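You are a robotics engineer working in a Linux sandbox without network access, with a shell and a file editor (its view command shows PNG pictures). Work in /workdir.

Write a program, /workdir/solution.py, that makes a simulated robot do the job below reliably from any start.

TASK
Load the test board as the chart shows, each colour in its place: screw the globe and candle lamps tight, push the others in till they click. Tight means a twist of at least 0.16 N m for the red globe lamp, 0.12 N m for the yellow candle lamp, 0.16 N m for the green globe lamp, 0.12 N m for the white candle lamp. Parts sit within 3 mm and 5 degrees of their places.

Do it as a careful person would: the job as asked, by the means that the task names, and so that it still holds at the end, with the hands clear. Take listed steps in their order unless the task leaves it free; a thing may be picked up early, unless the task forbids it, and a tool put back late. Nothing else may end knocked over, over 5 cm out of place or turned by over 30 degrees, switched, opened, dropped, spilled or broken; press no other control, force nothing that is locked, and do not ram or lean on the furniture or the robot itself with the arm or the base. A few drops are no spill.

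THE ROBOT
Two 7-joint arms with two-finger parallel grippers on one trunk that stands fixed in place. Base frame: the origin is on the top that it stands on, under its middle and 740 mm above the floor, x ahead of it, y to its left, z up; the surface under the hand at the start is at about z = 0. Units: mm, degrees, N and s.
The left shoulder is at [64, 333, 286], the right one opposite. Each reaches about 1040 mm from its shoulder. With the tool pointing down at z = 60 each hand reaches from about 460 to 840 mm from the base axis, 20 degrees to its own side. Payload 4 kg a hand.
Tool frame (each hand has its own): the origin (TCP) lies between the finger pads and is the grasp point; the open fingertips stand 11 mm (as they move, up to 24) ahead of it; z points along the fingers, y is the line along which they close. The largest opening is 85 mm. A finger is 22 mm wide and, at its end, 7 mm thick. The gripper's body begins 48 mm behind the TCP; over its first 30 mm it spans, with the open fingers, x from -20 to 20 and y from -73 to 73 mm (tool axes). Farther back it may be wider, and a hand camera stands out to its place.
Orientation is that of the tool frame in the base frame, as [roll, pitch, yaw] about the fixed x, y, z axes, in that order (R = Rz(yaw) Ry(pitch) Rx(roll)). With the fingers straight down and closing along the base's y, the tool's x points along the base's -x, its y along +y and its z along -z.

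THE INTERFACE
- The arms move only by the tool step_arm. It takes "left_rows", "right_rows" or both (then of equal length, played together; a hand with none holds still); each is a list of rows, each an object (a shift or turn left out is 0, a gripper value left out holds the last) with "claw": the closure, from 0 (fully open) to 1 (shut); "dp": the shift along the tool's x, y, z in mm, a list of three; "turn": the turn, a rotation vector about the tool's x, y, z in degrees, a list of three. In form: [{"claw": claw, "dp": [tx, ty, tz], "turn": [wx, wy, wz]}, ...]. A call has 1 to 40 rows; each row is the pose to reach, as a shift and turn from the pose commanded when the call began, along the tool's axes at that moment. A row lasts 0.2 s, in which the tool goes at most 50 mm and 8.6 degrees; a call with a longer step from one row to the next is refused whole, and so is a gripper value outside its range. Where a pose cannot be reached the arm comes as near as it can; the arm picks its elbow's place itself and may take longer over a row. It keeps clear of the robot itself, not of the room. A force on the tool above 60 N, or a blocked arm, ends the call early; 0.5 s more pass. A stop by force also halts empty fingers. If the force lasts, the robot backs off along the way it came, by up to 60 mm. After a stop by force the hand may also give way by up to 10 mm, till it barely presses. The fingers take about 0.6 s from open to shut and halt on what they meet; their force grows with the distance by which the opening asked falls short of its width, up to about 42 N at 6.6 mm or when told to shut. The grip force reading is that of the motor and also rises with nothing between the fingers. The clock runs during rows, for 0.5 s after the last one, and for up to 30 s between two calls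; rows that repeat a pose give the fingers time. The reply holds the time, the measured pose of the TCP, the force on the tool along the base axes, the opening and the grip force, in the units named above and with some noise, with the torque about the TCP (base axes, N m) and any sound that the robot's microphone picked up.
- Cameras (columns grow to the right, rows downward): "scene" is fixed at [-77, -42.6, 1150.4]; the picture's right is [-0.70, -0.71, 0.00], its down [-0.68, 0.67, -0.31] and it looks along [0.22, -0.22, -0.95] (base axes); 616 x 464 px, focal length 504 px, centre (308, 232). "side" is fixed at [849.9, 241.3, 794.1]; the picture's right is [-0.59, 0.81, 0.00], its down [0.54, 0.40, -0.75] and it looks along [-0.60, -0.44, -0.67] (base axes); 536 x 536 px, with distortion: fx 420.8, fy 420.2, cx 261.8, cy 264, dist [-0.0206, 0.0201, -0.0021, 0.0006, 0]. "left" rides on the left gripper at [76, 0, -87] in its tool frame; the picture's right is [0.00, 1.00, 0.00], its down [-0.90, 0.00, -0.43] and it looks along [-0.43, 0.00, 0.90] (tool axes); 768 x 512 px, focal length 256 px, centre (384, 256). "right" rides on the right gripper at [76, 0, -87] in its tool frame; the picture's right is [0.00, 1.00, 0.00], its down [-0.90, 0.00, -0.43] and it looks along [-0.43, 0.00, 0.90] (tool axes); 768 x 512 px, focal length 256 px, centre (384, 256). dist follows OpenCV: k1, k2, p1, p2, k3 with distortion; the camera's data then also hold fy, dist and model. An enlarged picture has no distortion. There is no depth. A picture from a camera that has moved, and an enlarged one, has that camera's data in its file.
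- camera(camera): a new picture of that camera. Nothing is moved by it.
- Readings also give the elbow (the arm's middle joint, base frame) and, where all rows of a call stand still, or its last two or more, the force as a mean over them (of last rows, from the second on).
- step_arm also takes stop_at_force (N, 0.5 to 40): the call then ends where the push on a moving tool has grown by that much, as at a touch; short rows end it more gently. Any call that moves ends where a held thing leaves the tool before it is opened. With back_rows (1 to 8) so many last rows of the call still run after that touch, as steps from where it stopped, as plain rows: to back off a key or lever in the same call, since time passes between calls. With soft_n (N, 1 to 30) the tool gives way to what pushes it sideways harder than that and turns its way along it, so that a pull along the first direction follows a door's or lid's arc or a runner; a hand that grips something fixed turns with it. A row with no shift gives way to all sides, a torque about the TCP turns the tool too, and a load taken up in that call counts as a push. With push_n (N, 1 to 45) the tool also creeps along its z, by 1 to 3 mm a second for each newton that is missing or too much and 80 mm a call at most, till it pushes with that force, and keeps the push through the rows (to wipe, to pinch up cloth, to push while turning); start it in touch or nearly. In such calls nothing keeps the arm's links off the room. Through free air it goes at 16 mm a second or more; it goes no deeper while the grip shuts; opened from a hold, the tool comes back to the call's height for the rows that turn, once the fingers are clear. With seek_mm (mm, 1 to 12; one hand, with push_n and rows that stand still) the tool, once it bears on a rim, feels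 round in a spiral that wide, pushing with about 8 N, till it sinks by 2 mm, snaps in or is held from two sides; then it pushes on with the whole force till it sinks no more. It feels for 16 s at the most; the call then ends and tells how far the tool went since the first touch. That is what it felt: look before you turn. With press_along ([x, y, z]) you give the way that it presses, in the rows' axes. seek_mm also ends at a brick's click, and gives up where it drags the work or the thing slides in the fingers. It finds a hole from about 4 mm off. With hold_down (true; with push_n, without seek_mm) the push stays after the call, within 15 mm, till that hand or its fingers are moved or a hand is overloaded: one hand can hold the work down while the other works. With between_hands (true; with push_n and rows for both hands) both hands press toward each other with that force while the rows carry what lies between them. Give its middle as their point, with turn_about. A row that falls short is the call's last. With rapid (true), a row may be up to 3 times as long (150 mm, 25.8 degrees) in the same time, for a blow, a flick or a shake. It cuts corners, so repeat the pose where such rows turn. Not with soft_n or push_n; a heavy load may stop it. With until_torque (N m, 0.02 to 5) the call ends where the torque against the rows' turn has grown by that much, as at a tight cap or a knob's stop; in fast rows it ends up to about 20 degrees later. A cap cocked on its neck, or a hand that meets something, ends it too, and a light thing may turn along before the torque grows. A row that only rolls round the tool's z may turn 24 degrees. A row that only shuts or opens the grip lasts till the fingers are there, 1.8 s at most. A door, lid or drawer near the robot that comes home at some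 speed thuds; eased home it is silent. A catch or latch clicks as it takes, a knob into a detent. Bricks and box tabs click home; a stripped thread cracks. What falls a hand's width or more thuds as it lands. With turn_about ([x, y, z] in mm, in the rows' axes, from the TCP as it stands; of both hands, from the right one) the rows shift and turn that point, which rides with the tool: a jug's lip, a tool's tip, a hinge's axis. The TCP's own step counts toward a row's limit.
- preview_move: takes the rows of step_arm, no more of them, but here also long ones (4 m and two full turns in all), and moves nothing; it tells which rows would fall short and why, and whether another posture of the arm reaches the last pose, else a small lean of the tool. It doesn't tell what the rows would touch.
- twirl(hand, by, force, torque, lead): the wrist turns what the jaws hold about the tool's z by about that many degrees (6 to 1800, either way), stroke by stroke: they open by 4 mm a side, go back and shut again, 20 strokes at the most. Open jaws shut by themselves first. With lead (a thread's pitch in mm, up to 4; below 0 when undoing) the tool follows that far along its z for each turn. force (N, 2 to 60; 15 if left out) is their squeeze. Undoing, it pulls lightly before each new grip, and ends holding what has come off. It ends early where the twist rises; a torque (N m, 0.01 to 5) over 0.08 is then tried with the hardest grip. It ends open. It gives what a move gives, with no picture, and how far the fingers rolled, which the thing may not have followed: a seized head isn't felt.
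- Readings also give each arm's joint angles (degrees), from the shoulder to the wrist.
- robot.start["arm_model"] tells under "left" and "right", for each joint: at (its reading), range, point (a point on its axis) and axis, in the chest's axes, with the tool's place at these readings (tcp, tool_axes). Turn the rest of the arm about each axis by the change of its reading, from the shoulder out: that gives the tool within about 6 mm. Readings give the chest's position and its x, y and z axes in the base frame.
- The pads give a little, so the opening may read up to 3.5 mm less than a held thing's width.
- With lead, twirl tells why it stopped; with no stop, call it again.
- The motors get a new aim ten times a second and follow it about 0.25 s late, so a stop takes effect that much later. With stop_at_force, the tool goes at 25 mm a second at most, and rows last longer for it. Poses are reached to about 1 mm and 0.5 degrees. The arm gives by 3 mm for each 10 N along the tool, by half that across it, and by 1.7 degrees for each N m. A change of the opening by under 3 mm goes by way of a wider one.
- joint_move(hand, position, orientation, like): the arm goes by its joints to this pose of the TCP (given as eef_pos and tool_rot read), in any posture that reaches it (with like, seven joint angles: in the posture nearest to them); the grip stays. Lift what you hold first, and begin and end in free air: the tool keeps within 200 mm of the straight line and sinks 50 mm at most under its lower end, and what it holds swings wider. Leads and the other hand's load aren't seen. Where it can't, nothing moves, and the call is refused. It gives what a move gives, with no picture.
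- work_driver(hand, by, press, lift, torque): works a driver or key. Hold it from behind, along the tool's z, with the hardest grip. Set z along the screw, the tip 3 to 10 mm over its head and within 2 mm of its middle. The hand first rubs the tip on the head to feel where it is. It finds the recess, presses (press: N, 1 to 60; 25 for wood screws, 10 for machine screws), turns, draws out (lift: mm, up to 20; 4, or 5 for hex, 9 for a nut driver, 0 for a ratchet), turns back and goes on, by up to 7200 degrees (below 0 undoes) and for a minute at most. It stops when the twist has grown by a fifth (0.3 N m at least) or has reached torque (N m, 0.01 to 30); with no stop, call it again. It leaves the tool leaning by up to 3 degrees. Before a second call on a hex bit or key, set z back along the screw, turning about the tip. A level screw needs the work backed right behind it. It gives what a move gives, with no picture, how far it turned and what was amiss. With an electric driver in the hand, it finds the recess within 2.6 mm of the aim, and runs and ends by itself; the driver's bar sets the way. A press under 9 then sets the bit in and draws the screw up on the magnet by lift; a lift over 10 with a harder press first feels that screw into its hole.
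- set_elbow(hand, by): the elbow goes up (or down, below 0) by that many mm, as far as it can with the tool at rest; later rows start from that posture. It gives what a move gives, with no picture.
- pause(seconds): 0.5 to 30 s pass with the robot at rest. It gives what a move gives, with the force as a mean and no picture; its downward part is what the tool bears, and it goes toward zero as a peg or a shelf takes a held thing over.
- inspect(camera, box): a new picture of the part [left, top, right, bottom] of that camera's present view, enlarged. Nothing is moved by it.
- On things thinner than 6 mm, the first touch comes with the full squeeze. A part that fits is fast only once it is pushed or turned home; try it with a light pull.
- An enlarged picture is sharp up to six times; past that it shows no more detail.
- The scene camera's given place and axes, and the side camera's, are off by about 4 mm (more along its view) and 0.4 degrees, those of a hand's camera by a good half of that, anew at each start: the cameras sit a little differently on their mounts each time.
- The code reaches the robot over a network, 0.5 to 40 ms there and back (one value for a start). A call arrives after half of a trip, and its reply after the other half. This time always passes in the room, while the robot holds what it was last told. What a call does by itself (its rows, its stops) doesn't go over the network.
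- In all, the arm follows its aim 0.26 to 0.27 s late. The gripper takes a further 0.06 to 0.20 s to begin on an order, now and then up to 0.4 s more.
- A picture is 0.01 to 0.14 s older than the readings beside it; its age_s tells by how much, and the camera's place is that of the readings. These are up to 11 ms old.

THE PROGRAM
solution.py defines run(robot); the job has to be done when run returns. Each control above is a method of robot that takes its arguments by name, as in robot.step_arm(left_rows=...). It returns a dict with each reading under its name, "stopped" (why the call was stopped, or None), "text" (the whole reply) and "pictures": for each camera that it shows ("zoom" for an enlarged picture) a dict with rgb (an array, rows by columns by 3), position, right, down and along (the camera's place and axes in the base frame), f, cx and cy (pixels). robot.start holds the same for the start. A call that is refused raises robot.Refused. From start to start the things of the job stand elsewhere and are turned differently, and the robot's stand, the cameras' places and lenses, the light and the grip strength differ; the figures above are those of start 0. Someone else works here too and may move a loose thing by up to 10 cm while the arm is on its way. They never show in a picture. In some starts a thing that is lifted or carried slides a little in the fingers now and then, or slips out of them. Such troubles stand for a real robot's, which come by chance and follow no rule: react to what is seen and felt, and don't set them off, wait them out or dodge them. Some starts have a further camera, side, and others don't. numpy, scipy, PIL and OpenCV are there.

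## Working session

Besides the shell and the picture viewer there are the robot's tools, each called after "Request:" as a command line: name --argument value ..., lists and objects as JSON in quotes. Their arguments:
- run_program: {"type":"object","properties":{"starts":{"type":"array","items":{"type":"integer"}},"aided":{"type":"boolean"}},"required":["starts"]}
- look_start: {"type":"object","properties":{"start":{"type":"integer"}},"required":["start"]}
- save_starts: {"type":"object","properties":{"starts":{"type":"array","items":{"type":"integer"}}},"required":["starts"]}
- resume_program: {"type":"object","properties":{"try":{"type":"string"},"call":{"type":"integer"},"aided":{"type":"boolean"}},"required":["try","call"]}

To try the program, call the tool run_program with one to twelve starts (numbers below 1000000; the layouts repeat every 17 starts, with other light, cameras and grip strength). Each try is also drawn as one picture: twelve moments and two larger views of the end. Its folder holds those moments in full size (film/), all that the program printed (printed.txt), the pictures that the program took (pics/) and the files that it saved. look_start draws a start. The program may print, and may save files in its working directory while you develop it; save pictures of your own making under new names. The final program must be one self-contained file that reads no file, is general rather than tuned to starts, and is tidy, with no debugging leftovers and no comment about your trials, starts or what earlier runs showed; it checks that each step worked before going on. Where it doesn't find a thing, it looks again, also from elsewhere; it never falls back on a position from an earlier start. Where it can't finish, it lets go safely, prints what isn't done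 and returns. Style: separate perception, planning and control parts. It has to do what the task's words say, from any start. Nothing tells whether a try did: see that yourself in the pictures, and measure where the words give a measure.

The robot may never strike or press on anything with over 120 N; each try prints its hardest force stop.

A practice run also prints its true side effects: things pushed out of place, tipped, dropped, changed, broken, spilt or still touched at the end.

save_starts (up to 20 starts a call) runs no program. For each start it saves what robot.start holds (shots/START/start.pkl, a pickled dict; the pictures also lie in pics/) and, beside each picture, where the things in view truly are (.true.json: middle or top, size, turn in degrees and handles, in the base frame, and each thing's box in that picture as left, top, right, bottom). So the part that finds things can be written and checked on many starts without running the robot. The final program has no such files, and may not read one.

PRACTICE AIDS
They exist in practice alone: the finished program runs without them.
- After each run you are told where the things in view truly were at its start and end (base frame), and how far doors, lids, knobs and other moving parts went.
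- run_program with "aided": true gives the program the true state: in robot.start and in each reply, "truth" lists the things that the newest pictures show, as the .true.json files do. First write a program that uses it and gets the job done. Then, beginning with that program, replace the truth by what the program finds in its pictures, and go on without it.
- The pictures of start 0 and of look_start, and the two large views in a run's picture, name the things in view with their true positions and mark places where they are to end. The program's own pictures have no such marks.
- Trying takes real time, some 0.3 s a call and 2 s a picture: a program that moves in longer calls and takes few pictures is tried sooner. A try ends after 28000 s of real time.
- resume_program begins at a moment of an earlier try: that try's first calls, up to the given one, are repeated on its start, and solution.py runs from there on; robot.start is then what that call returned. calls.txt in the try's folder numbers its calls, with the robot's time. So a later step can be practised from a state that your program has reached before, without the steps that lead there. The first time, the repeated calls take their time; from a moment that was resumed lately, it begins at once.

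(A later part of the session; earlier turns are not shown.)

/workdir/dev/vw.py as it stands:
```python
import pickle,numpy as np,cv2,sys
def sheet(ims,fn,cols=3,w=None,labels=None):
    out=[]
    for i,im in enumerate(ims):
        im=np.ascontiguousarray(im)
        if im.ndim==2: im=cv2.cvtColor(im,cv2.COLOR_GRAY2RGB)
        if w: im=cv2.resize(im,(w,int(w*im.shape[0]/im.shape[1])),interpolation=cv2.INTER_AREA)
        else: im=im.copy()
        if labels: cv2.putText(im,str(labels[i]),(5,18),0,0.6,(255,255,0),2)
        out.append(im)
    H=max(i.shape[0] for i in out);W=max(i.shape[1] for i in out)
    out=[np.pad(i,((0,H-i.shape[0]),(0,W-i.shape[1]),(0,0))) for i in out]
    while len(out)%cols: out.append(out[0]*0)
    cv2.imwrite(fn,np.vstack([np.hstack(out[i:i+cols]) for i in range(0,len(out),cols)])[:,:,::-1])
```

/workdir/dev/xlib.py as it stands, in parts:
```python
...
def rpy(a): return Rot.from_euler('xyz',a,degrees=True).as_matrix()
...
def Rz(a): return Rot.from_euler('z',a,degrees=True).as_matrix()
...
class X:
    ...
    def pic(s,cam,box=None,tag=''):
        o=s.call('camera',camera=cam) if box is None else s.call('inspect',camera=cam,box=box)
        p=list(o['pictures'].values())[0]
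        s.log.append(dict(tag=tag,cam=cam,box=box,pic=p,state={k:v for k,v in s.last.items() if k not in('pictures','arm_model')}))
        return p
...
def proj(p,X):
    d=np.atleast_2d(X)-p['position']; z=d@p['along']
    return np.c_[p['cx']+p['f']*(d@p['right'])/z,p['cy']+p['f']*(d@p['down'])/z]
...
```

```bash
cd /workdir
python - <<'E'
import sys; sys.path.insert(0,'dev')
from vw import *
L=pickle.load(open('runs/008_start3/log.pkl','rb'))
L=[l for l in L if l['cam']!='scene'][2:]
sheet([l['pic']['rgb'] for l in L],'v/a.png',2,labels=[l['cam']+l['tag'] for l in L])
E
```

```text
(no output)
```

View /workdir/v/a.png

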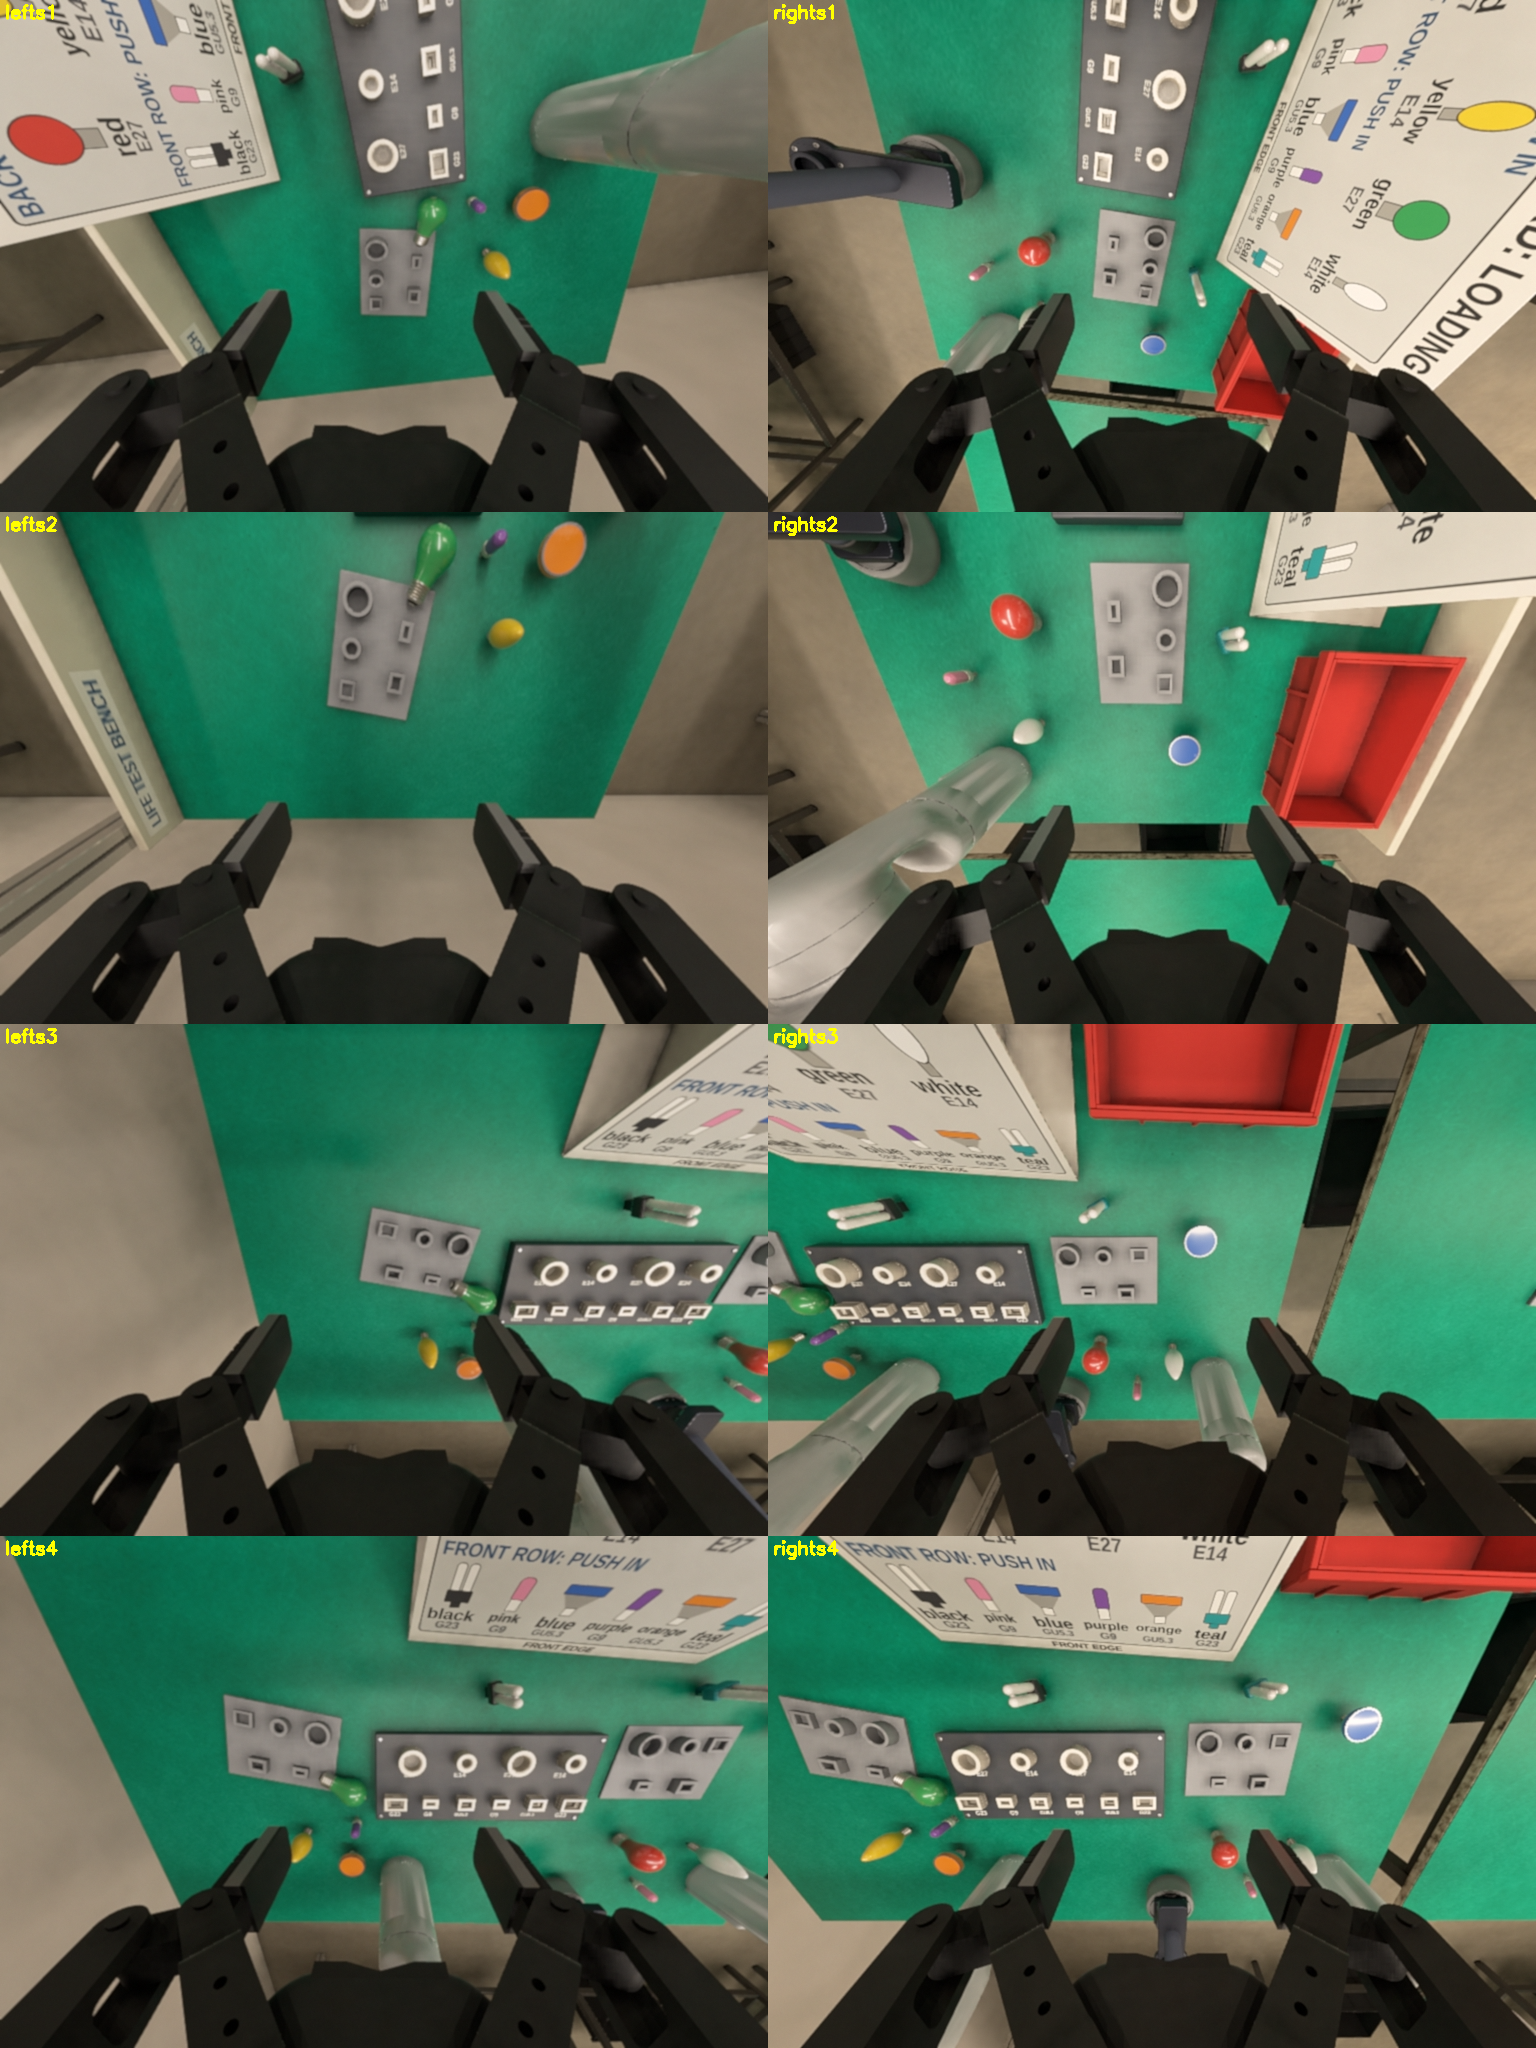

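```bash
cd /workdir; cat dev/t3.py; python - <<'E'
import sys; sys.path.insert(0,'dev')
from vw import *
L=pickle.load(open('runs/005_start0/log.pkl','rb'))
for i,l in enumerate(L[:16]): print(i,l['tag'],l['cam'],l['box'],l['state']['left_eef_pos'],l['state']['left_tool_rot'],l['state']['left_width'],l['pic']['position'])
print(len(L),[l['tag'] for l in L])
E
```

```text
import sys; sys.path.insert(0,'dev')
from vw import *
from xlib import *
L=pickle.load(open('runs/005_start0/log.pkl','rb'))
def rect(l,xr,zr,k,z0):
    t=np.array(l['state']['left_eef_pos'])
    xs=np.arange(xr[0],xr[1],1/k); zs=np.arange(zr[1],zr[0],-1/k)
    Xg,Zg=np.meshgrid(xs,zs); P=np.c_[Xg.ravel()+t[0],np.full(Xg.size,t[1]),Zg.ravel()+t[2]-z0]
    u=proj(l['pic'],P).reshape(*Xg.shape,2).astype(np.float32)-.5
    im=cv2.remap(l['pic']['rgb'],u[...,0],u[...,1],cv2.INTER_CUBIC)
    im=(255*(im/255.)**.7).astype(np.uint8); o=im.copy()
    for x in range(xr[0],xr[1],5):
        cv2.line(o,(int((x-xr[0])*k),0),(int((x-xr[0])*k),im.shape[0]),(255,0,0) if x%10==0 else (0,0,255),1)
    for z in range(zr[0],zr[1],5):
        cv2.line(o,(0,int((zr[1]-z)*k)),(im.shape[1],int((zr[1]-z)*k)),(255,0,0) if z%10==0 else (0,0,255),1)
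    im=cv2.addWeighted(im,.7,o,.3,0)
    for x in range(xr[0],xr[1],10): cv2.putText(im,str(x),(int((x-xr[0])*k),12),0,.4,(0,0,0),1)
    for z in range(zr[0],zr[1],10): cv2.putText(im,str(z),(0,int((zr[1]-z)*k)),0,.4,(0,0,0),1)
    return im
D={l['tag']:l for l in L}
sheet([rect(D['green_90'],(-30,30),(-5,105),8,62.4),rect(D['yellow_90'],(-30,30),(-5,105),8,62.6),rect(D['black_90'],(-30,30),(-5,105),8,88.3),rect(D['black_0'],(-30,30),(-5,105),8,88.3)],'v/a.png',4)
sheet([rect(D['purple_90'],(-20,20),(-5,65),10,48.2),rect(D['purple_0'],(-20,20),(-5,65),10,48.2),rect(D['orange_90'],(-30,30),(-5,65),10,45.8),rect(D['orange_0'],(-30,30),(-5,65),10,45.8)],'v/b.png',4)
sheet([rect(D[t],(-80,80),(-30,90),4,0) for t in ('grip0','grip0.4','grip0.8','gripside')],'v/c.png',2)
0 grip0 right [237, 312, 533, 509] [350.1, -99.9, 214.5] [179.9, 0.0, -90.1] 85.0 [ 350.1 -374.   207.2]
1 grip0.2 right [237, 312, 533, 509] [350.1, -99.9, 214.5] [179.9, 0.0, -90.1] 68.6 [ 350.1 -374.   207.1]
2 grip0.4 right [237, 312, 533, 509] [350.1, -99.9, 214.4] [179.9, 0.0, -90.1] 51.4 [ 350.1 -374.   207.1]
3 grip0.6 right [237, 312, 533, 509] [350.1, -99.9, 214.5] [179.9, 0.0, -90.1] 34.4 [ 350.1 -374.   207.1]
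4 grip0.8 right [237, 312, 533, 509] [350.1, -99.9, 214.5] [179.9, 0.0, -90.1] 17.1 [ 350.1 -374.   207.1]
5 grip1 right [237, 312, 533, 509] [350.1, -99.9, 214.5] [179.9, 0.0, -90.1] 0.0 [ 350.1 -374.   207.1]
6 own_shut left None [350.1, -99.9, 214.5] [179.9, 0.0, -90.1] 0.0 [ 350.2 -175.   301.2]
7 wide90 right None [350.1, -99.9, 214.4] [179.9, 0.0, -90.1] 84.8 [ 350.1 -374.   207.1]
8 gripside right [193, 256, 577, 512] [350.2, -100.0, 215.3] [-180.0, 0.1, -179.8] 84.8 [ 350.1 -374.   207.2]
9 wide0 right None [350.2, -100.0, 215.3] [-180.0, 0.1, -179.8] 84.8 [ 350.1 -374.   207.2]
10 green_pre left [257, 219, 513, 390] [398.7, 206.5, 62.1] [-179.8, 0.2, -179.9] 73.0 [322.5 207.1 148.4]
11 green_own left [256, 221, 512, 392] [397.3, 206.9, 215.4] [179.9, 0.2, 179.6] 47.9 [321.2 207.7 301.4]
12 green_0 right [299, 281, 470, 395] [351.4, -100.6, 213.6] [180.0, -0.3, -179.7] 47.9 [ 350.1 -374.   207.1]
13 green_90 right [299, 281, 470, 395] [350.0, -100.3, 215.4] [180.0, -0.1, -90.4] 47.9 [ 350.1 -374.   207.1]
14 black_pre left [255, 220, 511, 391] [427.1, 80.1, 88.4] [179.9, 0.0, -172.0] 51.6 [352.   70.1 175. ]
15 black_own left [254, 224, 510, 394] [425.4, 80.7, 214.6] [179.9, 0.0, -172.0] 26.2 [350.2  71.  300.9]
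30 ['grip0', 'grip0.2', 'grip0.4', 'grip0.6', 'grip0.8', 'grip1', 'own_shut', 'wide90', 'gripside', 'wide0', 'green_pre', 'green_own', 'green_0', 'green_90', 'black_pre', 'black_own', 'black_0', 'black_90', 'purple_pre', 'purple_own', 'purple_0', 'purple_90', 'orange_pre', 'orange_own', 'orange_0', 'orange_90', 'yellow_pre', 'yellow_own', 'yellow_0', 'yellow_90']
```

```bash
cd /workdir; cat > dev/h1.py <<'E'
import sys; sys.path.insert(0,'dev')
from vw import *
from xlib import *
import itertools
L=pickle.load(open('runs/005_start0/log.pkl','rb'))
D={l['tag']:l for l in L}
def tip(w): return np.sqrt(57**2-(w/2-4.5)**2)-32.3
def box(x,y,z): return np.array(list(itertools.product(x,y,z)),float)
def prism(hx,yz): return np.array([(s*hx,y,z) for y,z in yz for s in(-1,1)],float)
def hand(w):
    t=tip(w); h=w/2; out=[]
    for s in (1,-1):
        P=[prism(11,[(h,t),(h+7,t),(h+7,t-37.5),(h,t-37.5)]),
           prism(8,[(h+7,t-5),(h+13,t-9),(h+14,t-37),(h+7,t-37)]),
           prism(19.5,[(h+1,t-38),(h+13,t-38),(19,-88),(7,-88)]),
           prism(13.5,[(h+7,t-37),(h+20,t-39),(h+33,t-52),(73-(85-w)*.06,-76-(85-w)*-.1),(66,-100),(30,-100)])]
        out+=[p*[1,s,1] for p in P]
    out+=[box((-20,20),(-38,38),(-48,-80)),box((-40,40),(-44,44),(-75,-160))]
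    out+=[box((56,98),(-22,22),(-72,-120)),box((30,60),(-15,15),(-105,-150)),box((40,78),(-46,46),(-140,-200))]
    return out
ims=[]
for t in ('grip0','grip0.4','grip1','gripside','wide90','wide0'):
    l=D[t]; p=np.array(l['state']['left_eef_pos']); R=rpy(l['state']['left_tool_rot']); im=(255*(l['pic']['rgb']/255.)**.6).astype(np.uint8)
    for P in hand(l['state']['left_width']):
        u=proj(l['pic'],P@R.T+p)-.5; cv2.polylines(im,[cv2.convexHull((u*8).astype(np.int32))],True,(255,0,0),1,cv2.LINE_AA,3)
    if 'wide' in t: im=cv2.resize(im[100:500,100:700],(768,512))
    ims.append(im)
sheet(ims,'v/a.png',2)
E
python dev/h1.py
```

```text
(no output)
```

View /workdir/v/a.png

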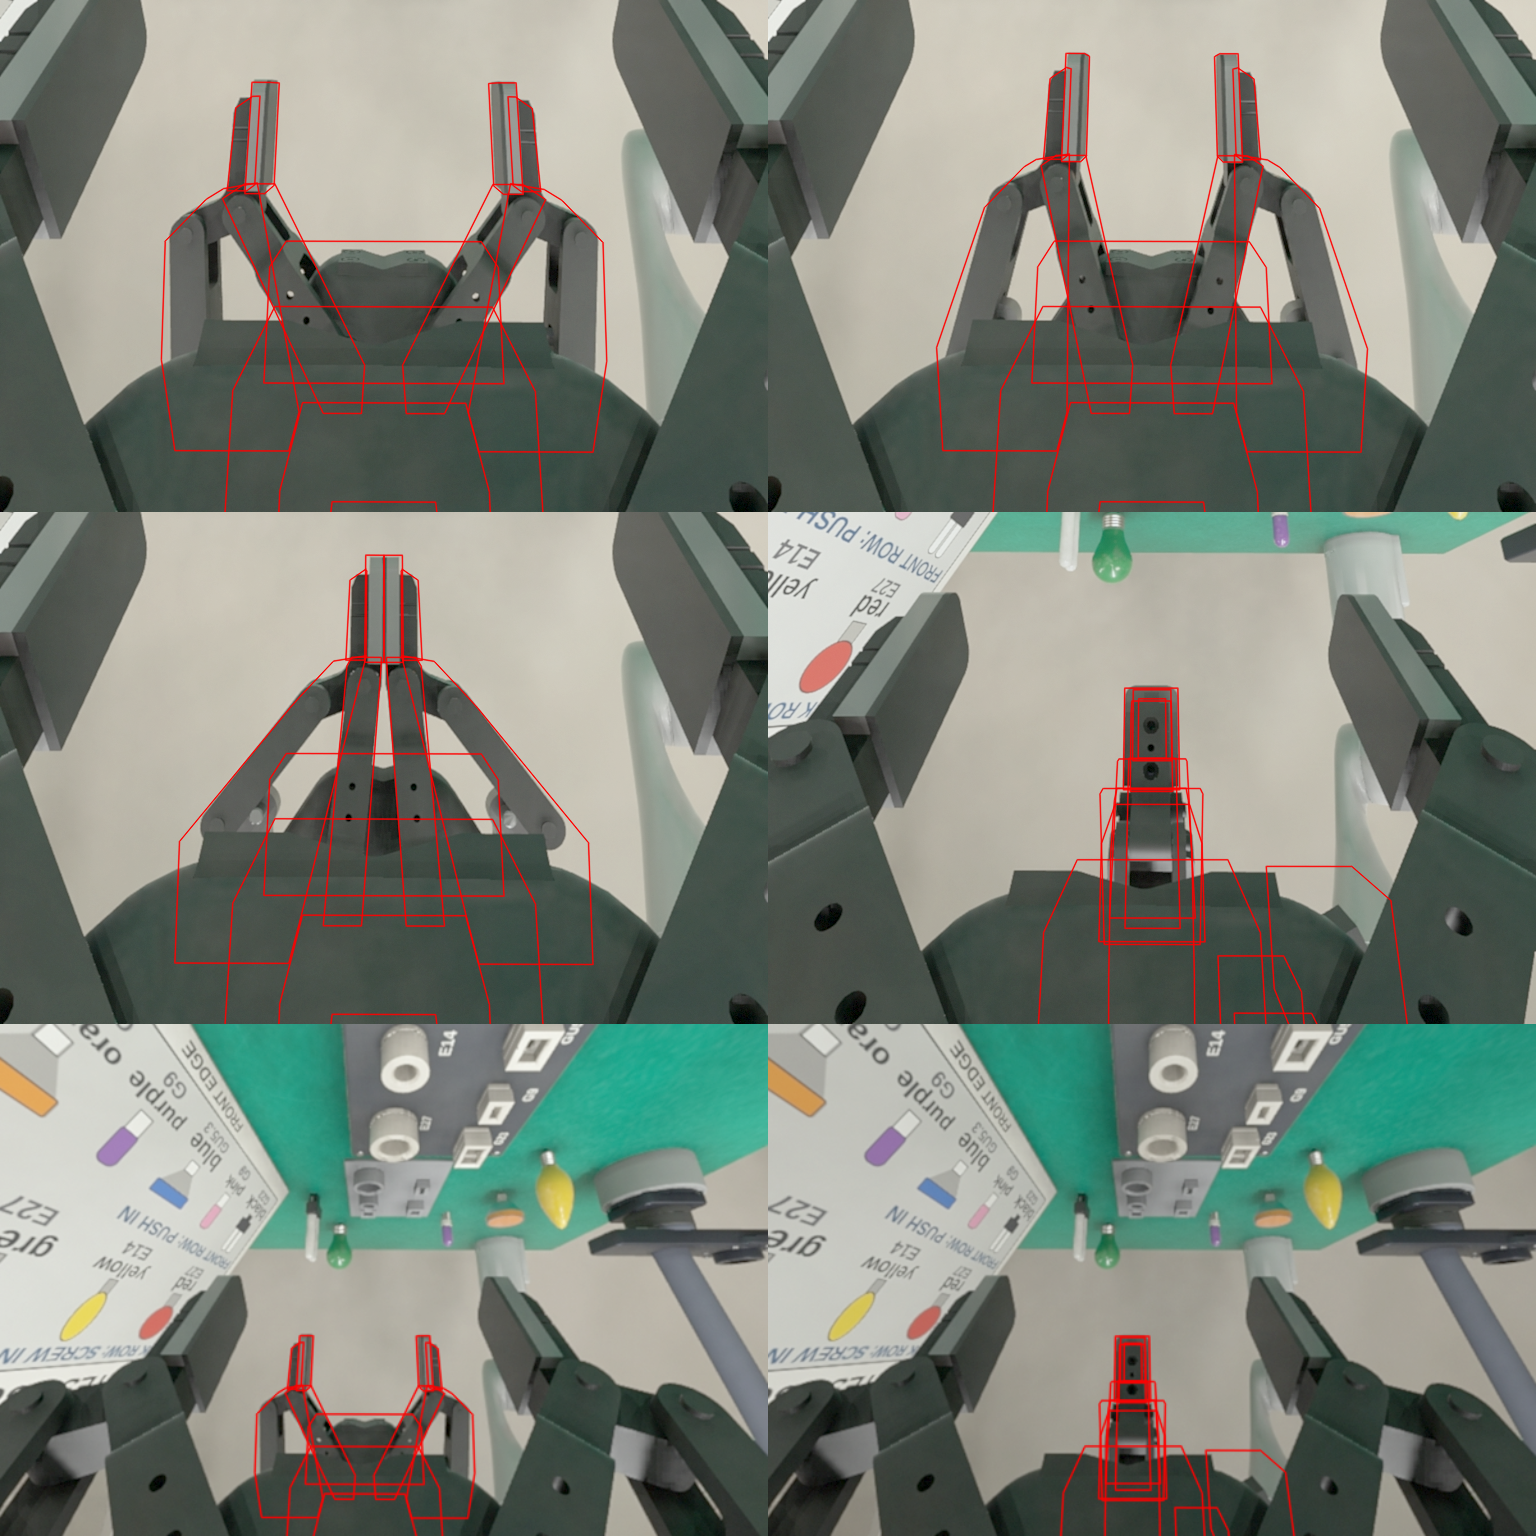

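```bash
cd /workdir; cat > dev/h2.py <<'E'
import sys; sys.path.insert(0,'dev')
exec(open('dev/h1.py').read().split('ims=[]')[0])
def cyl(c,r,z): 
    t=np.linspace(0,6.283,24); return np.array([(c[0]+r*np.cos(a),c[1]+r*np.sin(a),zz) for a in t for zz in z])
def draw(im,pic,P,k=1,o=(0,0)):
    if ((P-pic['position'])@pic['along']).min()<10: return
    u=(proj(pic,P)-o)*k-.5; cv2.polylines(im,[cv2.convexHull((u*8).astype(np.int32))],True,(255,0,0),1,cv2.LINE_AA,3)
def crop(pic,c,r,Ps,W=380):
    u=proj(pic,np.array(c,float))[0]; s=r*pic['f']/((np.array(c)-pic['position'])@pic['along']); k=W/2/s; o=u-s
    im=cv2.warpAffine(pic['rgb'],np.array([[k,0,(.5-o[0])*k-.5],[0,k,(.5-o[1])*k-.5]]),(W,W),flags=cv2.INTER_CUBIC); im=(255*(im/255.)**.7).astype(np.uint8)
    for P in Ps: draw(im,pic,P,k,o)
    return im
if __name__=='__main__':
    mast=[cyl((0,0),50,(0,35)),box((-45,45),(-30,30),(35,55)),box((-100,65),(-28,28),(80,98))]
    A=pickle.load(open('runs/008_start3/log.pkl','rb'));B=pickle.load(open('runs/008_start5/log.pkl','rb'))
    ims=[crop(p,(0,0,70),130,mast) for p in (D['wide0']['pic'],A[4]['pic'],A[6]['pic'],A[10]['pic'],B[4]['pic'],A[7]['pic'])]
    for s in (0,1,2,4,6,8,9,13,14,16):
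        d=pickle.load(open(f'shots/{s}/start.pkl','rb'))
        if s in(0,1): ims.append(crop(d['pictures']['side'],(0,0,70),130,mast))
        else:
            h='left' if s%4 else 'right'
            p=np.array(d[h+'_eef_pos']);R=rpy(d[h+'_tool_rot'])
            ims.append(crop(d['pictures']['side'],p+[0,0,110],160,[P@R.T+p for P in hand(85)[-4:]]))
    sheet(ims,'v/a.png',4)
E
python dev/h2.py
```

```text
(no output)
```

View /workdir/v/a.png

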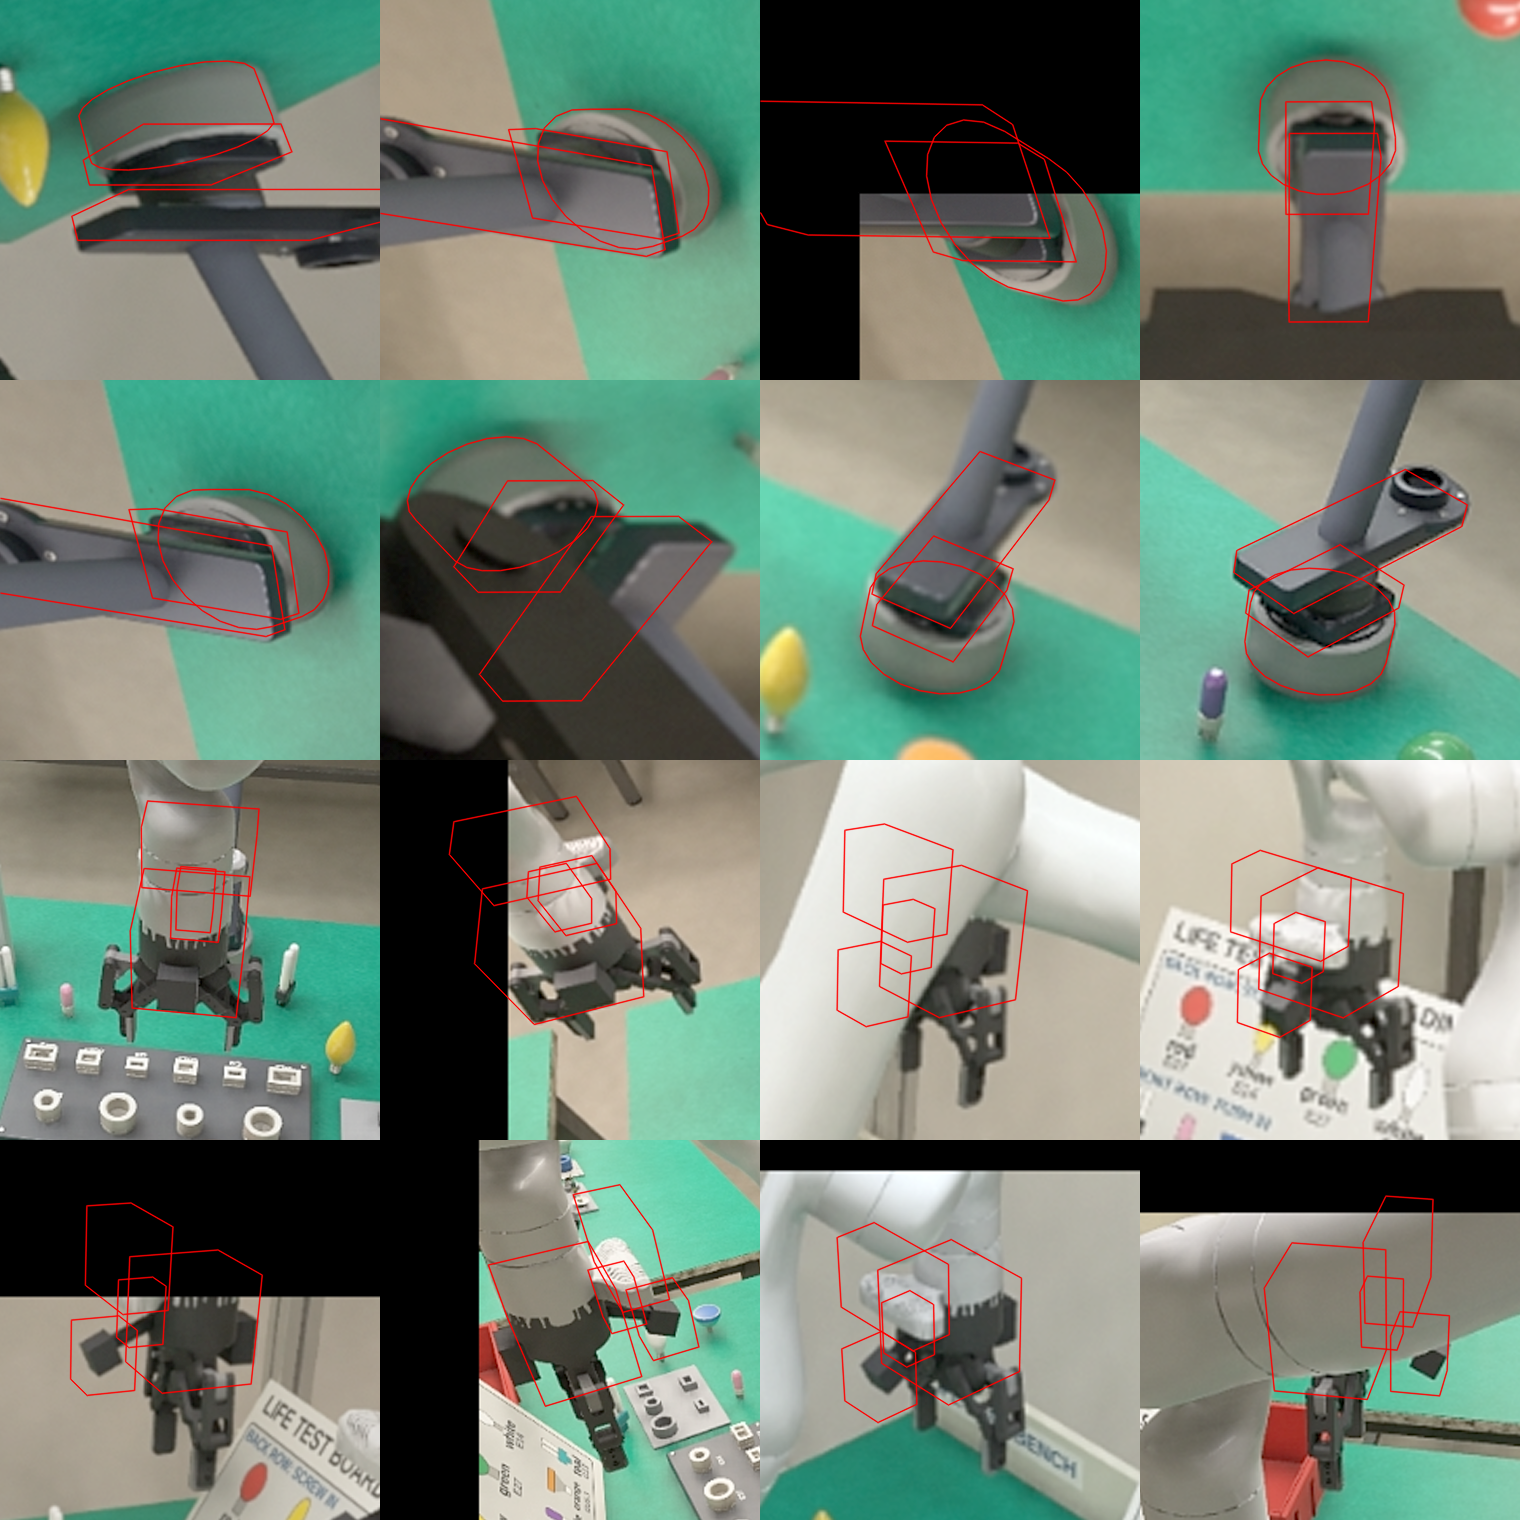

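```bash
cd /workdir; cat > dev/c1.py <<'E'
import sys; sys.path.insert(0,'dev')
from vw import *
from xlib import *
from scipy.optimize import minimize
A=pickle.load(open('runs/008_start3/log.pkl','rb'))
V=[l['pic'] for l in A if l['cam']!='scene']
c=np.array([575,120,0.]); yaw=-94+90
def plane(x0,sl,k=2,U=(-230,230),W=(-20,340)):
    u,w=np.meshgrid(np.arange(U[1],U[0],-1/k),np.arange(W[1],W[0],-1/k))
    P=np.stack([x0+w*np.cos(np.radians(sl)),u,w*np.sin(np.radians(sl))],-1)
    return P@Rz(yaw).T+c
def ortho(p,P):
    u=proj(p,P.reshape(-1,3)).reshape(*P.shape[:2],2).astype(np.float32)-.5
    return cv2.remap(p['rgb'],u[...,0],u[...,1],cv2.INTER_LINEAR)
def cost(v):
    P=plane(*v,k=.5,U=(-200,200),W=(15,300)); I=[cv2.GaussianBlur(ortho(V[i],P).mean(2),(0,0),1) for i in range(len(V))]; M=[cv2.erode((a>0).astype(np.uint8),np.ones((9,9)))>0 for a in I]
    I=[a-cv2.GaussianBlur(a,(0,0),5) for a in I]; s=0
    for i,j in ((2,8),(3,9),(8,9),(3,7),(6,8),(7,9)):
        m=M[i]&M[j]
        if m.sum()>200: s+=np.corrcoef(I[i][m],I[j][m])[0,1]
    return -s
best=min(((cost((x,s)),x,s) for x in range(-110,-80,3) for s in range(50,70,2))); print(best)
r=minimize(cost,best[1:],method='Nelder-Mead'); print(r.x,r.fun)
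P=plane(*r.x,k=1.6)
d=pickle.load(open('shots/3/start.pkl','rb'))
sheet([ortho(p,P) for p in (V[2],V[3],V[9],A[-1]['pic'])],'v/a.png',2)
E
python dev/c1.py
```

```text
(np.float64(-2.478356910979681), -110, 52)
[-109.77702148   51.82319459] -2.488081276702038
```

View /workdir/v/a.png

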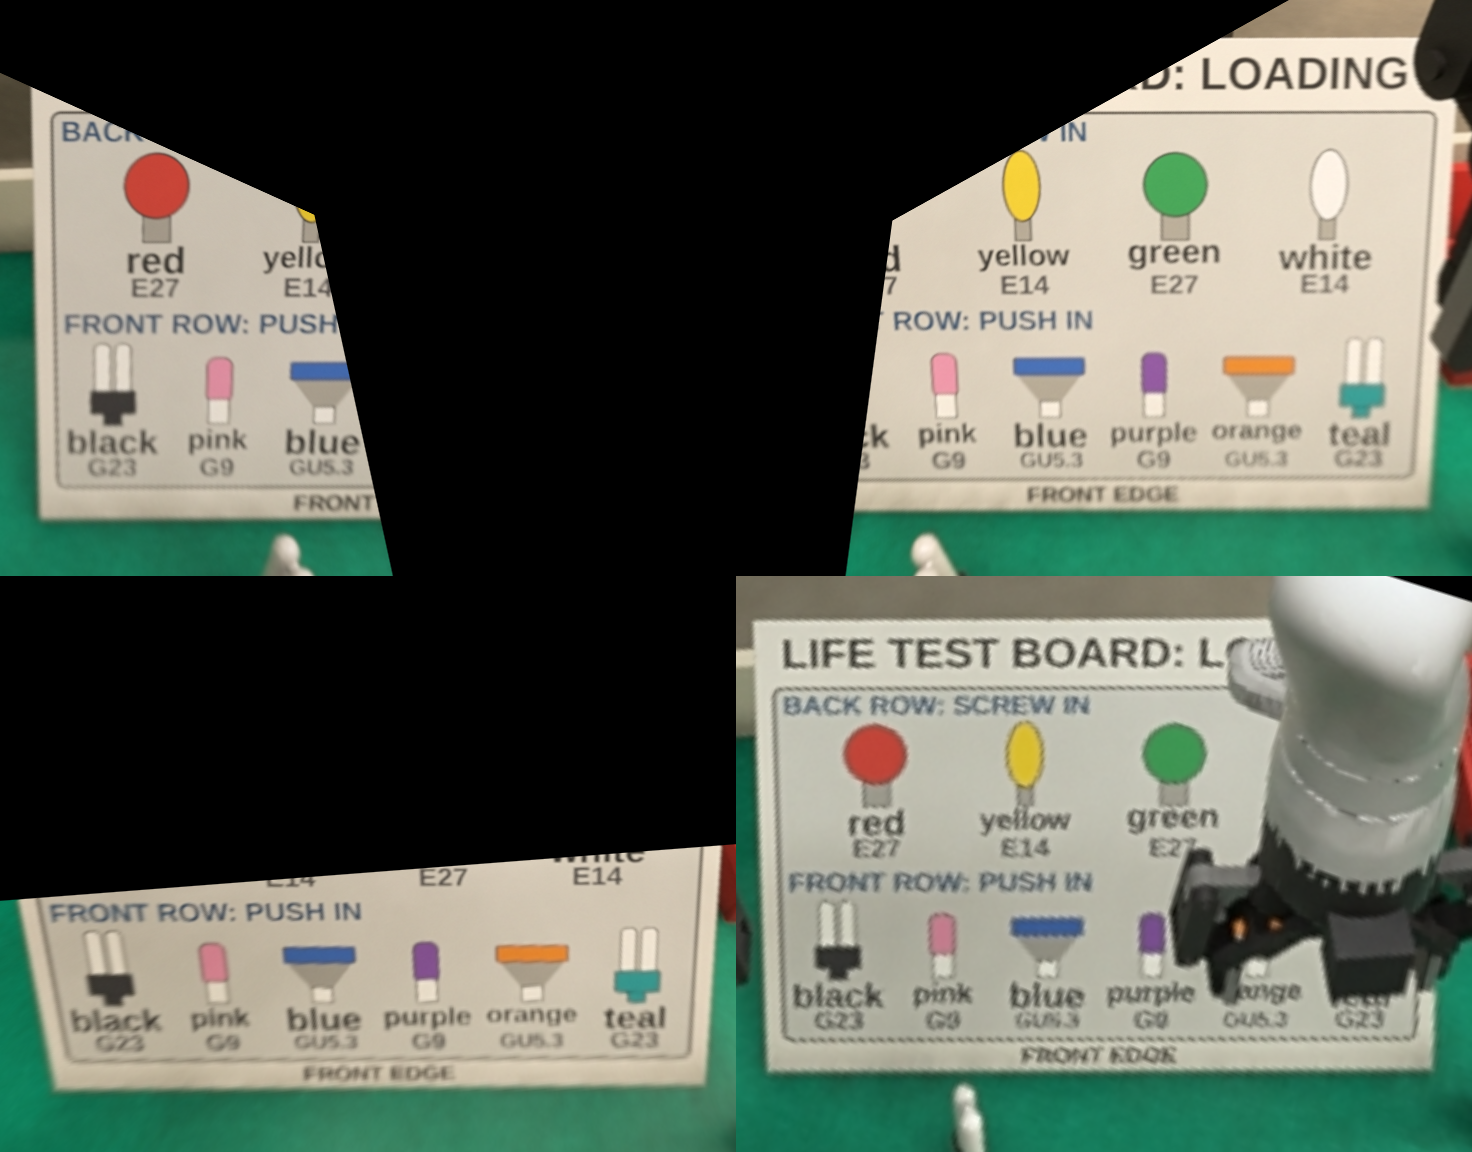

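```bash
cd /workdir; cat > dev/c2.py <<'E'
exec(open('dev/c1.py').read().split('best=')[0])
for s in (58,60,62,64): print(s,min((round(cost((x,s)),2),x) for x in range(-110,-80,1)))
P=plane(-99,60,k=2)
ims=[ortho(p,P) for p in (V[2],V[3])]
im=np.where(ims[0].max(2,keepdims=True)>0,ims[0],ims[1]); im[:,460:]=ims[1][:,460:]
im2=ortho(A[-1]['pic'],P)
for i in (im,im2):
  for u in range(-200,201,50): cv2.line(i,(2*(230-u),0),(2*(230-u),720),(255,0,0)); cv2.putText(i,str(u),(2*(230-u),12),0,.4,(0,0,255))
  for w in range(0,301,50): cv2.line(i,(0,2*(340-w)),(920,2*(340-w)),(255,0,0)); cv2.putText(i,str(w),(0,2*(340-w)),0,.4,(0,0,255))
# carrier
def top(p,c,yaw,z,k=4):
    a,b=np.meshgrid(np.arange(-110,110,1/k),np.arange(90,-90,-1/k)); P=np.stack([a,b,z+0*a],-1)@Rz(yaw).T+c
    i=ortho(p,P)
    for u in range(-100,101,20): cv2.line(i,(k*(110+u),0),(k*(110+u),720),(255,0,0)); cv2.putText(i,str(u),(k*(110+u),12),0,.4,(0,0,255))
    for w in range(-80,81,20): cv2.line(i,(0,k*(90-w)),(920,k*(90-w)),(255,0,0)); cv2.putText(i,str(w),(0,k*(90-w)),0,.4,(0,0,255))
    return i
sheet([im,im2,top(V[5],[310,-115,0],-90,20),top(V[4],[338,541,0],-101,20)],'v/a.png',2)
E
python dev/c2.py
```

```text
58 (np.float64(-2.05), -107)
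60 (np.float64(-1.73), -107)
62 (np.float64(-1.58), -94)
64 (np.float64(-1.48), -91)
```

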